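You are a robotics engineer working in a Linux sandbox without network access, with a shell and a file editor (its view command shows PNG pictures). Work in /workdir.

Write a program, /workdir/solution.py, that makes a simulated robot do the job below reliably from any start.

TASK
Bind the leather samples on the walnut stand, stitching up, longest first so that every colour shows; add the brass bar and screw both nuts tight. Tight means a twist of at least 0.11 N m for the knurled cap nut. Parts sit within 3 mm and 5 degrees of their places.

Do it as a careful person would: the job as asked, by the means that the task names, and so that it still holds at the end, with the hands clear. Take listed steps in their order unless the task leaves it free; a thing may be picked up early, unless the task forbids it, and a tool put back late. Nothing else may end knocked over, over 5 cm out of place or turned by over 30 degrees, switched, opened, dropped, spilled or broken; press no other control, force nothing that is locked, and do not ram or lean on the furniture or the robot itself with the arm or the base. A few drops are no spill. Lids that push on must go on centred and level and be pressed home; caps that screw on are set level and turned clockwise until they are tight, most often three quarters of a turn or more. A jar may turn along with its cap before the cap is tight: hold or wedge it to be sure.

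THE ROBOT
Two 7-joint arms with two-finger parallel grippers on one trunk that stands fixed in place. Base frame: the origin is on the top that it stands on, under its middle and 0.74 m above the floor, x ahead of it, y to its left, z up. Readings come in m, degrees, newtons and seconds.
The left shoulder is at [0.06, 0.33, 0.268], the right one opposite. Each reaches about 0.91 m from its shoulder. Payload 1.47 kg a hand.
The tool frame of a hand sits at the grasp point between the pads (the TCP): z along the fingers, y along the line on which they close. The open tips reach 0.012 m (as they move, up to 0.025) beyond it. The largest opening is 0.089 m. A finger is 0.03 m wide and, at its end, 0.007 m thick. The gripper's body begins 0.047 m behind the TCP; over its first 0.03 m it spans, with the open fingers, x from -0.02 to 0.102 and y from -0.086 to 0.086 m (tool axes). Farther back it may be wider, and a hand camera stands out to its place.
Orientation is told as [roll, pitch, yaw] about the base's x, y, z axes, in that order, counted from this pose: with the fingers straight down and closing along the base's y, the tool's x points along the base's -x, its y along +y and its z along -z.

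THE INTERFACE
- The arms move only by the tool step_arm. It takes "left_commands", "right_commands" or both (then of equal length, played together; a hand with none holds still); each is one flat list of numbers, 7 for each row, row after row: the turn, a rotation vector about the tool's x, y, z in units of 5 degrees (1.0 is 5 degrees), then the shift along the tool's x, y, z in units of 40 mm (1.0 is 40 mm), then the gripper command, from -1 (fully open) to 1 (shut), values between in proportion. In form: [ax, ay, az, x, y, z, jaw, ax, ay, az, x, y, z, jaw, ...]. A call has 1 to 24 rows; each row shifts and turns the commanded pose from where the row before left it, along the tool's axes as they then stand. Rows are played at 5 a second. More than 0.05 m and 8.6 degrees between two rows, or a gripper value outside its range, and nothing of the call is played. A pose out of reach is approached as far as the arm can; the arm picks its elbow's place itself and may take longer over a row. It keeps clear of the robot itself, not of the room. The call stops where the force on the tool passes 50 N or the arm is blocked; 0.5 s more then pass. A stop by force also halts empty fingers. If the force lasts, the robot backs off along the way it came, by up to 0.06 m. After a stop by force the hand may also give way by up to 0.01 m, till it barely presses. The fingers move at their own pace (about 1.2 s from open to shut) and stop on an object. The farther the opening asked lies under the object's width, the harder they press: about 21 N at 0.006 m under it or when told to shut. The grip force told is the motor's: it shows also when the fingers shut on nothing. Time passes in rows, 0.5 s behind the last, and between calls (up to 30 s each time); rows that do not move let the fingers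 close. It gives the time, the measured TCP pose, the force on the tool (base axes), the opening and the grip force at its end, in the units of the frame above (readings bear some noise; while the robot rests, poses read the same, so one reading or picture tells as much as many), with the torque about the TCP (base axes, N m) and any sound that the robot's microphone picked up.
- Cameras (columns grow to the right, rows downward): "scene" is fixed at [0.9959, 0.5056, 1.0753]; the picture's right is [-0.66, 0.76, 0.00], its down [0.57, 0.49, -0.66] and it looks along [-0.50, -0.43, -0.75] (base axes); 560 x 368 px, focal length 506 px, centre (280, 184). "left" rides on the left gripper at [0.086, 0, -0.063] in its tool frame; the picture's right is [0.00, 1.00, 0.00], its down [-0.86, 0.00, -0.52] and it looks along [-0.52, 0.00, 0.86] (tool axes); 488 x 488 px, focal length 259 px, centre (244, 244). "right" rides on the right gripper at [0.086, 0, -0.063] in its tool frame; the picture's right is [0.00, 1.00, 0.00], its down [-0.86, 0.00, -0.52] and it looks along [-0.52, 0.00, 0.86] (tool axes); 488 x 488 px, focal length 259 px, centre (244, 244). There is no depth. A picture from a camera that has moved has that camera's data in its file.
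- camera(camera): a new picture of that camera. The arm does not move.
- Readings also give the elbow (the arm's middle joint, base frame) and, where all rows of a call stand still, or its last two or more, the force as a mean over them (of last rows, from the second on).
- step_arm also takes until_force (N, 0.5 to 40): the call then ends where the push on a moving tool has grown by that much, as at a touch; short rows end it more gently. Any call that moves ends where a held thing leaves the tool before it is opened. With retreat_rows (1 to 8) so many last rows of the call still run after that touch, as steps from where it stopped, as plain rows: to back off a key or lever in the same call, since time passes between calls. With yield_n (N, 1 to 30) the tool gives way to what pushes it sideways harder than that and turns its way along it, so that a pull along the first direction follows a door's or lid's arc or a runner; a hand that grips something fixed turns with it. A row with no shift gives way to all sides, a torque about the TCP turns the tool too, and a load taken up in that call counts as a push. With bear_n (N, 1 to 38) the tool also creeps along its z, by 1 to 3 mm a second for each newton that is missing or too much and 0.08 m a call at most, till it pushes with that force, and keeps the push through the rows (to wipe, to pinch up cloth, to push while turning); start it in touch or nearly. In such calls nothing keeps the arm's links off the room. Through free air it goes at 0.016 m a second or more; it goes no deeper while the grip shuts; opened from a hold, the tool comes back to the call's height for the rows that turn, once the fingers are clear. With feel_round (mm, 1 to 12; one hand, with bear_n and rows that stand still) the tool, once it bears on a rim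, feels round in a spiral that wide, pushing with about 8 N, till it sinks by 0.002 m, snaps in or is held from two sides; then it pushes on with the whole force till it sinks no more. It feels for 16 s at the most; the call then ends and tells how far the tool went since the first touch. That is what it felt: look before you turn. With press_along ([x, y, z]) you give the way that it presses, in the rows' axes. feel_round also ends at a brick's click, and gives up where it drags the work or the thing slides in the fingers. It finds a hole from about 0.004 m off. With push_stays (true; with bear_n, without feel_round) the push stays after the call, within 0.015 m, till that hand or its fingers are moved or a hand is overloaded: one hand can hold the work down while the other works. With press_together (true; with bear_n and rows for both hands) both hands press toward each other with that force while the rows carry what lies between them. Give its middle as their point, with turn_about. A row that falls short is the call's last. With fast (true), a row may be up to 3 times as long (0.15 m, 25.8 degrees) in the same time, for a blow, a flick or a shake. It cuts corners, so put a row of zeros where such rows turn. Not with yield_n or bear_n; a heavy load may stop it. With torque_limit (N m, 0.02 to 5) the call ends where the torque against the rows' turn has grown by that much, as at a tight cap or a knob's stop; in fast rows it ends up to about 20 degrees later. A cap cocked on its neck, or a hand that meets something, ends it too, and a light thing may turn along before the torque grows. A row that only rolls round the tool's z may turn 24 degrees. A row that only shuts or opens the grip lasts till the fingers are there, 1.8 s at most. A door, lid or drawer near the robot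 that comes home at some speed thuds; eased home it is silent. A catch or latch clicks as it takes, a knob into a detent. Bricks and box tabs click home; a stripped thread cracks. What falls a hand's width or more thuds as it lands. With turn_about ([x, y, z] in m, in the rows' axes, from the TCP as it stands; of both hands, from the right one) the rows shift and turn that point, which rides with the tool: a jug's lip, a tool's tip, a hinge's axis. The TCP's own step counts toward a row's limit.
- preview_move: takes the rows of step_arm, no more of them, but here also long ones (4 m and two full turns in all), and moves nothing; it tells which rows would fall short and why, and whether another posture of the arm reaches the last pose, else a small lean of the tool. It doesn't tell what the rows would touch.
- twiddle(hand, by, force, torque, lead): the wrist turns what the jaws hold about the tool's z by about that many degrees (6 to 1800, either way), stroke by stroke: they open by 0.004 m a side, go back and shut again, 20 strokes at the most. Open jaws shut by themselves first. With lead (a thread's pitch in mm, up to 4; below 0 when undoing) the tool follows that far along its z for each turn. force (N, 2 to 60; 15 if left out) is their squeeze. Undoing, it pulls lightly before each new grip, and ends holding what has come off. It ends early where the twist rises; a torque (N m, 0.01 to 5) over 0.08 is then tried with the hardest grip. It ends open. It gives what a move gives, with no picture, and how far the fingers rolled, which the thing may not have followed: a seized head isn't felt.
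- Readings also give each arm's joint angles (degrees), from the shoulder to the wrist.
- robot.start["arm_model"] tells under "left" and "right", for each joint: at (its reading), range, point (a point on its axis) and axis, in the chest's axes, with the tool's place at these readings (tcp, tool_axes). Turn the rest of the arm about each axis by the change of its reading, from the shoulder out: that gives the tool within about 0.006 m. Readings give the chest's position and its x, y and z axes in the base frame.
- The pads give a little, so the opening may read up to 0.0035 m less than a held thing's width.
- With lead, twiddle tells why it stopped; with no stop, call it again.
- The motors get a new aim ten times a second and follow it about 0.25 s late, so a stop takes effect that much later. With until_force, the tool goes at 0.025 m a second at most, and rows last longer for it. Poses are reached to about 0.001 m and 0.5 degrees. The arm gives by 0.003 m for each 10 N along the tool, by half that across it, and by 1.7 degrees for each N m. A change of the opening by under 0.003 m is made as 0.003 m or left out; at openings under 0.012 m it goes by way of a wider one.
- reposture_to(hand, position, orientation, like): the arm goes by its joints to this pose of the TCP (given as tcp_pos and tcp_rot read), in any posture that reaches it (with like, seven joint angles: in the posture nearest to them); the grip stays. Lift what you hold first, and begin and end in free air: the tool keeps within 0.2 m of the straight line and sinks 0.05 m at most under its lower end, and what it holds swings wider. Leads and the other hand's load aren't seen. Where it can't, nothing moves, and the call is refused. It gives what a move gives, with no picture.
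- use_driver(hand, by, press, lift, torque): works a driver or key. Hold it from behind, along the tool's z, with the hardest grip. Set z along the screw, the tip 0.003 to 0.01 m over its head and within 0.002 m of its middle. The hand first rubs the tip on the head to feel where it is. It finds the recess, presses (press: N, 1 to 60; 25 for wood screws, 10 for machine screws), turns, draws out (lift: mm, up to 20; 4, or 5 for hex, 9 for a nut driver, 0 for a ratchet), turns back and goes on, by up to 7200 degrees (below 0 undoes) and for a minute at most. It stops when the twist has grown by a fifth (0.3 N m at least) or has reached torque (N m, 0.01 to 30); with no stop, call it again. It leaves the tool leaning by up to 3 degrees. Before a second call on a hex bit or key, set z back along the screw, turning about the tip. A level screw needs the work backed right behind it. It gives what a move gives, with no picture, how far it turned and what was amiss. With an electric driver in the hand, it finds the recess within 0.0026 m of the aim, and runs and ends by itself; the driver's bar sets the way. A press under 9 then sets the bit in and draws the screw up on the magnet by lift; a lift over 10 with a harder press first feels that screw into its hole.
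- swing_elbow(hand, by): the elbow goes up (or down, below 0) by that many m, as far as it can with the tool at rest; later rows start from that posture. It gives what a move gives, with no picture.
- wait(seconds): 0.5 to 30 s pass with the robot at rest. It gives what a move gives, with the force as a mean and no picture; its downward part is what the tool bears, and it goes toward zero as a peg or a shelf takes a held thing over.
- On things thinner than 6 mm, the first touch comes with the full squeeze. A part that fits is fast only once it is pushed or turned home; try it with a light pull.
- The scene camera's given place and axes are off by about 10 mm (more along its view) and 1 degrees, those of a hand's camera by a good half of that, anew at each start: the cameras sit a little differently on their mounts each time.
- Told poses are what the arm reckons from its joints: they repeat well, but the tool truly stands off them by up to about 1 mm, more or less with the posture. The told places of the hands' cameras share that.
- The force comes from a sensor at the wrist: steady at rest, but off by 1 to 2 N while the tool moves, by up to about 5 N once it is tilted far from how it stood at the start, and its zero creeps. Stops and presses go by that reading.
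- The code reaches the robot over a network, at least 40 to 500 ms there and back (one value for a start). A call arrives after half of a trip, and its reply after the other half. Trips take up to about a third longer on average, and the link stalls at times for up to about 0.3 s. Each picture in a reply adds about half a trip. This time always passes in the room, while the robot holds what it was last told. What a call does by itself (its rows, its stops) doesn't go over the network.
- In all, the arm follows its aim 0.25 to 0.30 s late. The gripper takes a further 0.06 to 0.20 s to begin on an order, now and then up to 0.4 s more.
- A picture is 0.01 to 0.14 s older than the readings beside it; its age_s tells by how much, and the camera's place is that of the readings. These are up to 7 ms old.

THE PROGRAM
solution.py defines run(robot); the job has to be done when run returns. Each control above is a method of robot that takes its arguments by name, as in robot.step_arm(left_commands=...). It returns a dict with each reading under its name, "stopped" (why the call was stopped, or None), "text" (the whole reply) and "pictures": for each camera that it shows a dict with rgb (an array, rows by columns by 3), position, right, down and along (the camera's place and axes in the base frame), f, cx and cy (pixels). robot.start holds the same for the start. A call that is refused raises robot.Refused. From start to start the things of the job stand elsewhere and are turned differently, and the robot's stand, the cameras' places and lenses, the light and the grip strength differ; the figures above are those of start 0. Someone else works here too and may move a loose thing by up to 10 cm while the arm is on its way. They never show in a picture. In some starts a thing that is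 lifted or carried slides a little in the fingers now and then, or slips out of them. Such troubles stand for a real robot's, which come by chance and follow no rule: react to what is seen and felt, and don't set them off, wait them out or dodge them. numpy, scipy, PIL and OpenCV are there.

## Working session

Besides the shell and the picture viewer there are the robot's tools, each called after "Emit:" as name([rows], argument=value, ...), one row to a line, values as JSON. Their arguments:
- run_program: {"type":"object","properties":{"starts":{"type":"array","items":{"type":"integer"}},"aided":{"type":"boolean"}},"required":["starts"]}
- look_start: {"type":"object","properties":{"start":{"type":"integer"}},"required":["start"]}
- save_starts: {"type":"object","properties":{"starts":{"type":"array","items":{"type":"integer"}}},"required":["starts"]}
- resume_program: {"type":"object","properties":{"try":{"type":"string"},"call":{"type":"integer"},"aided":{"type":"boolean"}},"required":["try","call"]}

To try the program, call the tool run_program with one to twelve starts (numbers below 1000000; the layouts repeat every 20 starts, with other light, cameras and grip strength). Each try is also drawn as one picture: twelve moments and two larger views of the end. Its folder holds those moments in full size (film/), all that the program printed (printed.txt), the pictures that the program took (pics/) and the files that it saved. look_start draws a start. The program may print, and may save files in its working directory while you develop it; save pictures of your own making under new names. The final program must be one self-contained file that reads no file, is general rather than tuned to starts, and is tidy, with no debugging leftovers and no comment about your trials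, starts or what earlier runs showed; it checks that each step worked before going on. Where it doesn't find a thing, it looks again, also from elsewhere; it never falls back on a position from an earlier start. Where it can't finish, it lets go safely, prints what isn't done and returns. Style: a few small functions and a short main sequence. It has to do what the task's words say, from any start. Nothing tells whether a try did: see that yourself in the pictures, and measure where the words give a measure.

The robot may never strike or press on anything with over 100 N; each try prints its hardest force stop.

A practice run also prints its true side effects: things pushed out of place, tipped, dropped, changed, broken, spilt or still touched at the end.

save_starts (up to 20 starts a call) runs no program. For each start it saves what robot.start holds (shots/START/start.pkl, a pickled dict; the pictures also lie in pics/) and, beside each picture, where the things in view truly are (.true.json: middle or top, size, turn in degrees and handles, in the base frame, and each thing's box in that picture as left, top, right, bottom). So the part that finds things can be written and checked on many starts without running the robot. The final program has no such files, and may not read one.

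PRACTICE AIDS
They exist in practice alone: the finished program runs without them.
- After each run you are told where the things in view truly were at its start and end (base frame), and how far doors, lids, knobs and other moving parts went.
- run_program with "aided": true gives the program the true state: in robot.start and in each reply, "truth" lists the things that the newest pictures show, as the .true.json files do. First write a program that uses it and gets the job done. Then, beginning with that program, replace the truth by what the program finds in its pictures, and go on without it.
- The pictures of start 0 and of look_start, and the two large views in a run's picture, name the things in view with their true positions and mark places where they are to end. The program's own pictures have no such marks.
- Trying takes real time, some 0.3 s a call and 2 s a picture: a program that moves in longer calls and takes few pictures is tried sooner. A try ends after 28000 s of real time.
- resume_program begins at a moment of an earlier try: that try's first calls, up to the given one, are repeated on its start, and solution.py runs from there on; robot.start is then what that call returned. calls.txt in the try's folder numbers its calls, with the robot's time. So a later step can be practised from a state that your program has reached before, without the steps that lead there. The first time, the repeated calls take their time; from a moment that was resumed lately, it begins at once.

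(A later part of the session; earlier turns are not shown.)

```bash
cd /workdir; cat src/h_bench.py src/i_job.py
```

```text
# ---------------------------------------------------------------- the bench

TABLE = Box(HERE, (-0.04, 0.52), (-0.29, 0.41), (-0.02, 0))
BOARD = Box(HERE, (-BOARD_LENGTH / 2, BOARD_LENGTH / 2), (-BOARD_WIDTH / 2, BOARD_WIDTH / 2), (0, BOARD_THICK))
STAND = Box(HERE, (STAND_BACK, STAND_FRONT), (-STAND_HALF, STAND_HALF), (0, STAND_TOP))
NAME_PLATE = Box(HERE, (STAND_FRONT, STAND_FRONT + 0.001), (-0.03, 0.03), (0.004, 0.014))
POSTS = [Box(shift(y=y), (-0.003, 0.003), (-0.003, 0.003), (0, POST_TOP)) for y in (-HOLE_Y, HOLE_Y)]
ROBOT = [Box(HERE, (-0.1, 0.08), (-0.028, 0.028), (0, 0.115)), Box(HERE, (-0.025, 0.02), (-0.02, 0.02), (0, 1)),
         Box(HERE, (-0.05, 0.05), (-0.05, 0.05), (0, 0.05))] + [
         Box(shift(0.06, y), (-0.05, 0.05), (-0.05, 0.05), (0, 0.33)) for y in (-0.33, 0.33)]
OUT_OF_BOUNDS = ROBOT + [Box(HERE, (-1, 1), (-1, 1), (-1, 0)), Box(HERE, (-1, -0.045), (-1, 1), (0, 0.15)),
                         Box(HERE, (-1, -0.12), (-1, 1), (0, 1))]
SIDEWAYS = np.array([1, 1, 0])
SURVEY = [shift(x, y, 0.19) @ turn(z=10) @ turn(y=pitch) @ DOWN for x, y, pitch in
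          ((0.36, 0.04, 25), (0.33, 0.14, 50), (0.36, 0.2, 25), (0.48, 0.2, 25), (0.47, -0.08, 25), (0.34, -0.14, 25))]


class Bench:
    """The arms, of which one works while the other is parked, and what is known of the things before them."""

    def __init__(self, robot):
        self.arms = [Arm(robot, "left"), Arm(robot, "right")]
        self.arm, self.chance, self.doubt = self.arms[0], np.random.default_rng(0), 0.0
        self.samples = [Sample(number) for number in range(len(SAMPLE_LENGTHS))]
        self.parts = self.samples + [Bar(), Nut(-1), Nut(1)]
        self.stand, self.boards, self.pedestals, self.spots, self.bound = None, [], [], [], []

    def stack(self):
        return [part.body.moved(self.stand @ part.place) for part in self.bound]

    def ground(self):
        """What things can lie on."""
        stand = [STAND.moved(self.stand)] if self.stand is not None else []
        return [TABLE] + [BOARD.moved(board) for board in self.boards] + self.pedestals + stand + self.stack()

    def posts(self):
        return [post.moved(self.stand) for post in POSTS if self.stand is not None]

    def things(self, but=None):
        """Everything on the table, with a little room round it."""
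        loose = [part.box() for part in self.parts if part.frame is not None and part is not but]
        return [box.moved(HERE, 0.0015 * SIDEWAYS) for box in self.ground() + self.posts() + loose + self.spots]

    def route(self, arm, start, goal, opening):
        """The path from start to goal, raised as far as it takes to pass over everything."""
        path, things, heights = arm.sweep(start, goal), self.things(), []
        for tool in path:
            boxes = hand_boxes(tool, opening) + ([arm.load.body.moved(tool @ arm.held)] if arm.load else [])
            heights.append(tool[2, 3] + max(0, headroom(boxes, things, 0.02), headroom(boxes, OUT_OF_BOUNDS)))
        heights = np.max([heights, heights[:1] + heights[:-1], heights[1:] + heights[-1:]], 0)
        heights = np.minimum(np.maximum.accumulate(heights), np.maximum.accumulate(heights[::-1])[::-1])
        return [shift(z=min(height - tool[2, 3], 0.7)) @ tool for tool, height in zip(path, heights)]

    def travel(self, goal, opening=None):
        """Takes the working arm up, across and down to the goal; an empty hand gets the opening once it is up."""
        arm = self.arm
        path = self.route(arm, arm.aim, goal, opening or arm.opening)
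        arrived = max(tool[2, 3] for tool in path) < 0.5 and arm.move(path[0], step=0.02)
        if arrived and opening:
            arm.open_to(opening)
        arrived = arrived and arm.move(*path[1:]) and (distance(arm.aim, goal) < 0.001 or arm.move(goal, step=0.02))
        if arm.load and not arm.has(arm.load):
            raise Trouble(f"{arm.load.name} slipped out of the fingers")
        if not arrived:
            raise Trouble(f"the {arm.side} arm did not get through")

    def take_up(self, arm):
        if arm is not self.arm:
            self.arm.park()
            self.arm = arm

    def choose(self, plans, opening):
        """The cheapest of the plans (cost, poses, anything) that an arm can follow; that arm goes to work."""
        def effort(plan, arm):
            rolling = abs(arm.winding(plan[1][0]) - arm.winding(arm.aim)) / 720
            return plan[0] + rolling + 0.6 * (arm is not self.arm) + self.doubt * self.chance.random()

        arms = [self.arm] if self.arm.load else self.arms
        for plan, arm in sorted(itertools.product(plans, arms), key=lambda pair: effort(*pair)):
            legs = list(zip([arm.aim, *plan[1]], plan[1]))
            if arm.comfortable([tool for leg in legs for tool in arm.sweep(*leg)]):
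                path = [tool for start, goal in legs for tool in self.route(arm, start, goal, opening) + [goal]]
                if arm.comfortable(path):
                    self.take_up(arm)
                    if arm.can_follow(path):
                        return plan
        return None

    def is_free(self, tool, opening, margin):
        return headroom(hand_boxes(tool, opening), self.things() + OUT_OF_BOUNDS, margin) <= 0

    def look_from(self, tool):
        self.travel(tool, FULLY_OPEN)
        return self.arm.look()

    def look_round(self, point, size):
        """Two close pictures of a place, from different sides."""
        plans, views = [], []
        for reach, pitch, yaw, aside in itertools.product((0.1, 0.15, 0.24), (0, 20, 40), range(0, 360, 30), (0, -0.5, 0.5)):
            tool = turn(z=yaw) @ turn(y=pitch) @ DOWN
            back = -(tool @ CAMERA)[:3, :3] @ unit(np.array([aside, -0.05, 1]))
            tool = shift(*point + (reach + size / 2) * back - (tool @ CAMERA)[:3, 3]) @ tool
            hidden = any(box.hides(point + 0.1 * back, point, 0.008) for box in ROBOT)
            if not hidden and self.is_free(tool, FULLY_OPEN, 0.01):
                plans.append((12 * reach + abs(aside) / 2 + abs(np.degrees(np.arccos(back[2])) - 30) / 15, [tool], back))
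        for _ in range(2):
            plan = self.choose(plans, FULLY_OPEN)
            if plan:
                views.append(self.look_from(plan[1][0]))
                plans = [other for other in plans if other[2] @ plan[2] < 0.82]
        return views

    def refit_stand(self, view):
        carried = [self.arm.load.body.moved(view.tool @ self.arm.held)] if self.arm.load else []
        stand, support = refit([view], stand_outline, self.stand, (0, 0, 3, 0.005, 0.005, 0.001), self.stack() + carried)
        if support < 0.3:
            raise Trouble("the stand is not where it was")
        self.stand = stand

    def calibrate(self, arm):
        """Measures how the arm's camera sits, and with it the stand."""
        self.take_up(arm)
        views = [self.look_from(self.stand @ shift(x, 0, 0.14) @ turn(z=yaw * arm.sense) @ DOWN)
                 for x, yaw in ((0.07, 0), (0.03, 0), (0, 40))]
        fit_mount(arm, views, (0.6, 0.6, 0.6), 0.018)
        stand, support = level_mount(arm, views, self.stand, [])
        if support < 0.4:
            raise Trouble("the stand does not show clearly")
        self.stand = stand

    def survey(self):
        """Finds the stand and every loose thing, each time from a little elsewhere."""
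        left, aside = self.arms[0], shift(*self.doubt * self.chance.uniform(-0.02, 0.02, 2))
        self.take_up(left)
        views = [self.look_from(aside @ tool) for tool in SURVEY]
        if not self.boards:
            fit_mount(left, views, (0.6, 0.6, 0.6), 0.018)
        self.find_stand(views)
        if not self.boards:
            for arm in self.arms:
                self.calibrate(arm)
        self.find_parts(views)

    def find_stand(self, views):
        known = self.stand is not None
        stand, support = refit(views, stand_outline, self.stand, (0, 0, 3, 0.005, 0.005, 0), self.stack()) if known else (None, 0)
        if support < 0.4:
            stand, support = find_stand(views)
        if support < 0.3:
            raise Trouble("the stand is not to be seen")
        self.stand = stand

    def find_parts(self, views):
        taken = [self.stand @ part.place for part in self.bound]
        for sample in sorted(self.samples[len(self.bound):], key=lambda sample: sample.frame is None):
            sample.find(views, taken=taken)
            taken += [sample.frame] if sample.frame is not None else []
        if not self.boards:
            self.find_boards(views)
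        for part in self.parts[len(self.samples):]:
            part.frame = None
        known = [sample.box((0, 0, 0.005)) for sample in self.samples if sample.frame is not None] + self.stack()
        spots = brass_spots(views, self.ground(), known + self.posts() + [NAME_PLATE.moved(self.stand)])
        self.spots = sorted(spots, key=lambda spot: -spot.frame[0, 3])

    def find_boards(self, views):
        if any(sample.frame is None for sample in self.samples):
            raise Trouble("not all samples are to be seen")
        middles = [shift(*sample.box().frame[:2, 3]) @ turn(z=heading(sample.frame)) for sample in self.samples]
        for side in (1, -1):
            self.boards.append(find_board(views, [middle for middle in middles if side * (middle - self.stand)[1, 3] > 0])[0])
        self.pedestals = [Box(middle, (0.008 - length / 2, length / 2 - 0.008), (-0.012, 0.012), (0, SAMPLE_REST - SAMPLE_THICK))
                          for middle, length in zip(middles, SAMPLE_LENGTHS)]


# ---------------------------------------------------------------- picking up and putting down

def locate(bench, part):
    """Makes sure of where the part lies, if need be by a close look at each likely spot."""
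    for spot in sorted(bench.spots, key=lambda spot: abs(2 * spot.half.max() - part.size) // 0.015):
        if part.frame is None:
            part.find(bench.look_round(spot.frame[:3, 3], part.size), spot.frame[:3, 3])
            if part.frame is not None:
                bench.spots.remove(spot)
    if part.frame is None:
        raise Trouble(f"{part.name} is not to be seen")
    drop = headroom([part.box(-0.004 * SIDEWAYS)], bench.ground())
    if -0.004 < drop < 0.007 and tilt(part.frame) % 179 < 2:
        part.frame = shift(z=drop + 0.0005 * isinstance(part, Nut)) @ part.frame


def backed(tool):
    """The pose from which the fingers go down round a part."""
    return shift(*0.03 * unit((0, 0, 1) - tool[2, 1] * tool[:3, 1])) @ tool


def lift_needed(bench, part, tool):
    """How much higher the hand has to stay to close on the part without touching anything else."""
    core = part.box((0, -0.6 * part.body.half[1], 0) if isinstance(part, Plate) else -0.003 * SIDEWAYS)
    hand = hand_boxes(tool, part.opening) + hand_boxes(tool, part.width)
    return max(0, headroom(hand, bench.things(part) + OUT_OF_BOUNDS + [core], 0.0008))


def grasps(bench, part, holds):
    """Those of the holds that the part's neighbours allow."""
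    for cost, pitch, hold in holds:
        tool = part.frame @ hold
        if tilt(tool @ DOWN) < 62 and abs(tool[2, 1]) < 0.6:
            lift = lift_needed(bench, part, tool)
            spare = FINGER_HALF * abs(tool[2, 0]) + (0.0032 if pitch else part.bite - 0.0015)
            if lift < spare:
                yield cost + 300 * lift + tilt(tool @ DOWN) / 45, pitch, hold


def plans_to_bind(bench, part):
    """Grasps from which the part can go straight to its place; a nut is first squeezed crosswise to centre it."""
    square = [(cost, pitch, hold) for cost, pitch, hold in part.holds() if pitch == 0 and part.suits(hold)]
    found = [(cost, hold) for cost, _, hold in grasps(bench, part, square)]
    if isinstance(part, Nut):
        found = [(cost, first, hold) for (_, first), (cost, hold) in itertools.product(found, found) if abs(first[:3, 1] @ hold[:3, 1]) < 0.1]
    return [(cost, [part.frame @ hold for hold in holds] + [part.target(bench.stand, holds[-1]) @ holds[-1]], holds) for cost, *holds in found]


def plans_to_shift(bench, part):
    """Grasps from which the part can be put down elsewhere, the more nearly upright the better."""
    return [(cost + max(0, pitch - 60, -15 - pitch) / 10, [part.frame @ hold], [hold]) for cost, pitch, hold in grasps(bench, part, part.holds())]


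def squeeze(bench, part, hold):
    """Goes down round the part and closes the fingers on it."""
    arm, tool = bench.arm, part.frame @ hold
    tool = shift(z=min(lift_needed(bench, part, tool), 0.015)) @ tool
    if arm.move(*arm.sweep(arm.aim, backed(tool))):
        arm.lower(tool, force=6, step=0.01)
    if distance(arm.tool, tool) > 0.003:
        raise Trouble(f"something is in the way of the fingers at {part.name}")
    arm.grip(part.width - 0.009)
    if not arm.has(part):
        raise Trouble(f"the fingers did not close on {part.name}")
    off_middle = (inv(arm.tool) @ part.box().frame)[1, 3]
    part.frame = shift(*-off_middle * arm.tool[:3, 1]) @ part.frame


def pick_up(bench, part, holds):
    """Takes the part, unless a last look shows that it lies otherwise than was thought."""
    arm, thought = bench.arm, part.frame
    bench.travel(backed(part.frame @ holds[0]), part.opening)
    if not part.follow(arm.look()):
        raise Trouble(f"{part.name} is not where it was")
    if distance(part.frame, thought) > 0.006 or np.linalg.norm(turn_between(part.frame, thought)) > 5:
        return False
    for hold in holds[:-1]:
        squeeze(bench, part, hold)
        arm.grip(part.opening)
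        arm.move(backed(arm.aim))
    squeeze(bench, part, holds[-1])
    arm.load, arm.held, part.frame = part, inv(arm.tool) @ part.frame, None
    return True


def rests(bench, part):
    """The upright poses in which the part can lie on a free pedestal or, if it is of brass, on a board."""
    if isinstance(part, Sample):
        places = [box.frame @ shift(z=box.half[2]) @ turn(z=yaw) for box in bench.pedestals for yaw in (0, 180)]
    else:
        places = [board @ shift(x, y, BOARD_THICK) @ turn(z=yaw) for board in bench.boards
                  for x in (0.02, 0.06, 0.1) for y in (-0.04, 0.04, 0.07) for yaw in range(0, 360, 30)]
    for place in places:
        frame = place @ shift(z=part.body.half[2]) @ inv(part.body.frame)
        crowding = sum(headroom([part.body.moved(frame, room * SIDEWAYS)], bench.things()) > 0.001 for room in (0.003, 0.015, 0.03))
        if crowding < 3:
            yield crowding + 5 * distance(place, shift(0.33)), frame


def put_down(bench):
    """Lays what the hand holds on a free place, tipped no more than the hold demands."""
    arm, part, plans, ground = bench.arm, bench.arm.load, [], bench.ground()
    for (crowding, rest), tip in itertools.product(rests(bench, part), range(-165, 181, 15)):
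        frame = rest @ turn(*tip * arm.held[1, :3])
        if tilt(frame @ inv(arm.held) @ DOWN) < 62:
            upright, tipped = part.body.moved(rest).corners(), part.body.moved(frame).corners()
            foot = tipped[:, 2] < tipped[:, 2].min() + 0.001
            frame = shift(*(upright - tipped)[foot].mean(0)[:2], upright[:, 2].min() - tipped[:, 2].min()) @ frame
            tool = frame @ inv(arm.held)
            if bench.is_free(tool, part.width, -0.001):
                plans.append((abs(tip) / 10 + crowding + tilt(tool @ DOWN) / 60, [tool], rest))
    plan = bench.choose(plans, part.width)
    if not plan:
        raise Trouble(f"there is no place to put {part.name} down")
    bench.travel(shift(z=0.012) @ plan[1][0])
    arm.lower(shift(z=-0.006) @ plan[1][0])
    release(arm)
    bench.spots.insert(0, part.body.moved(plan[2], 0.005 * SIDEWAYS))


def release(arm):
    arm.grip(arm.load.opening)
    arm.load = None


def fetch(bench, part):
    """Picks the part up; if it lies badly, it is first laid out better."""
    for _ in range(6):
        locate(bench, part)
        direct = bench.choose(plans_to_bind(bench, part), part.opening)
        plan = direct or bench.choose(plans_to_shift(bench, part), part.opening)
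        if not plan:
            raise Trouble(f"{part.name} is out of reach")
        if pick_up(bench, part, plan[2]):
            if direct:
                return
            put_down(bench)
    raise Trouble(f"{part.name} does not come to lie well")


# ---------------------------------------------------------------- binding

NUDGES = sorted(((0.0011 * (i + j % 2 / 2), 0.00095 * j) for i in range(-2, 3) for j in range(-2, 3)),
                key=lambda nudge: np.hypot(nudge[0], 1.2 * nudge[1]))[:15]


def hover(bench):
    """Holds the load just before the posts and measures the stand, and a plate in the fingers, in one picture."""
    arm, part = bench.arm, bench.arm.load
    seat = part.target(bench.stand, inv(arm.held)) @ inv(arm.held)
    bench.travel(shift(*-0.03 * seat[:2, 0], POST_TOP + 0.018 - part.place[2, 3]) @ seat)
    view = arm.look()
    if isinstance(part, Plate):
        frame, support = refit([view], part.outline, view.tool @ arm.held, (1, 5, 1, 0.005, 0.001, 0.003))
        if support < 0.3:
            raise Trouble(f"{part.name} has shifted in the fingers")
        arm.held = inv(view.tool) @ frame
    bench.refit_stand(view)
    return part.target(bench.stand, inv(arm.held)) @ inv(arm.held)


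def thread(bench, plate):
    """Lowers the held plate over the posts and lets go once it is down."""
    arm, over_posts = bench.arm, POST_TOP + plate.thick - plate.place[2, 3]
    for nudge in NUDGES[:1] + NUDGES[:7]:
        seat = shift(*nudge) @ hover(bench)
        arm.settle(shift(z=over_posts + 0.002) @ seat)
        if arm.lower(shift(z=over_posts - 0.006) @ seat) and arm.lower(shift(z=0.006) @ seat, force=6, step=0.01):
            arm.lower(shift(z=-0.003) @ seat)
        if not arm.has(plate):
            raise Trouble(f"{plate.name} slipped out of the fingers")
        if (arm.tool - seat)[2, 3] < 0.008:
            return release(arm)
    raise Trouble(f"{plate.name} does not go over the posts")


def shows_in_place(bench, plate):
    """Looks at the stand, a second time if need be, to see whether the plate lies on top of the stack."""
    for height in (0.115, 0.135):
        tools = [bench.stand @ shift(plate.end) @ turn(z=yaw) @ shift(0.07, 0, height) @ DOWN for yaw in (0, 180)]
        plan = bench.choose([(0, [tool]) for tool in tools], FULLY_OPEN)
        if plan and plate.is_on(bench.stand, bench.look_from(plan[1][0]), bench.posts()):
            return True
    return False


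def bind(bench, plate):
    if not (plate.tried and shows_in_place(bench, plate)):
        fetch(bench, plate)
        plate.tried = True
        thread(bench, plate)
        if not shows_in_place(bench, plate):
            raise Trouble(f"{plate.name} does not show on the stack")
    plate.frame = None
    bench.bound.append(plate)


def start_nut(bench, nut):
    """Feels for the post's top beside the bore, then for the place where the nut sinks over it."""
    arm, seat = bench.arm, hover(bench)

    def touch(x, y, height):
        arm.settle(shift(*seat[:3, :2] @ (x, y)) @ shift(z=height) @ seat)
        arm.lower(shift(z=-0.016) @ arm.aim)
        if not arm.has(nut):
            raise Trouble(f"{nut.name} slipped out of the fingers")
        return (arm.tool - seat)[2, 3]

    top = touch(0, 0.0035, POST_TOP + 0.007 - nut.place[2, 3])
    arm.move(shift(z=0.003) @ arm.aim)
    for nudge in NUDGES:
        if touch(*nudge, top + 0.003) < top - 0.003:
            return
        arm.move(shift(z=0.003) @ arm.aim)
    raise Trouble(f"{nut.name} does not go onto its post")


def tighten(bench, nut):
    """Turns the nut until it resists with more than the twist asked for, and then a little harder."""
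    arm, start = bench.arm, bench.arm.tool
    lowest_grip = (bench.stand @ nut.place)[2, 3] + 0.0045 + finger_reach(nut.width)
    for _ in range(6):
        stopped = arm.use("twiddle", by=720, lead=1.0, torque=0.125)
        arm.load = None
        arm.open_to(0.026)
        if "nothing" in stopped:
            raise Trouble(f"{nut.name} fell off its post")
        arm.move(pose(arm.aim[:3, :3], (*start[:2, 3], max(arm.aim[2, 3], lowest_grip))), step=0.005)
        if "torque" in stopped:
            arm.use("twiddle", by=45, torque=0.17)
            return
    raise Trouble(f"{nut.name} does not get tight")


def fasten(bench, nut):
    fetch(bench, nut)
    start_nut(bench, nut)
    tighten(bench, nut)
    bench.bound.append(nut)


# ---------------------------------------------------------------- the job

def let_go(bench):
    """Puts down what the hand still holds and parks the arm."""
    arm = bench.arm
    arm.rest()
    if arm.load and arm.has(arm.load):
        put_down(bench)
    else:
        arm.grip(arm.opening + 0.012)
    arm.load = None
    arm.park()


def persist(bench, step, *arguments):
    """Does a step; after trouble it lets go, looks at everything afresh and tries again."""
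    for attempt in range(6):
        bench.doubt = min(attempt / 2, 1.5)
        try:
            if attempt:
                let_go(bench)
            if attempt or not bench.boards:
                bench.survey()
            return step(bench, *arguments)
        except Trouble as trouble:
            reason = trouble
            print(f"Trouble: {reason}.")
    raise reason


def run(robot):
    bench = Bench(robot)
    try:
        for arm in bench.arms[::-1]:
            arm.park()
        for part in bench.parts:
            persist(bench, fasten if isinstance(part, Nut) else bind, part)
        print("The samples are bound and both nuts are tight.")
    except Trouble:
        print("Not done:", ", ".join(part.name for part in bench.parts if part not in bench.bound))
    finally:
        let_go(bench)
```

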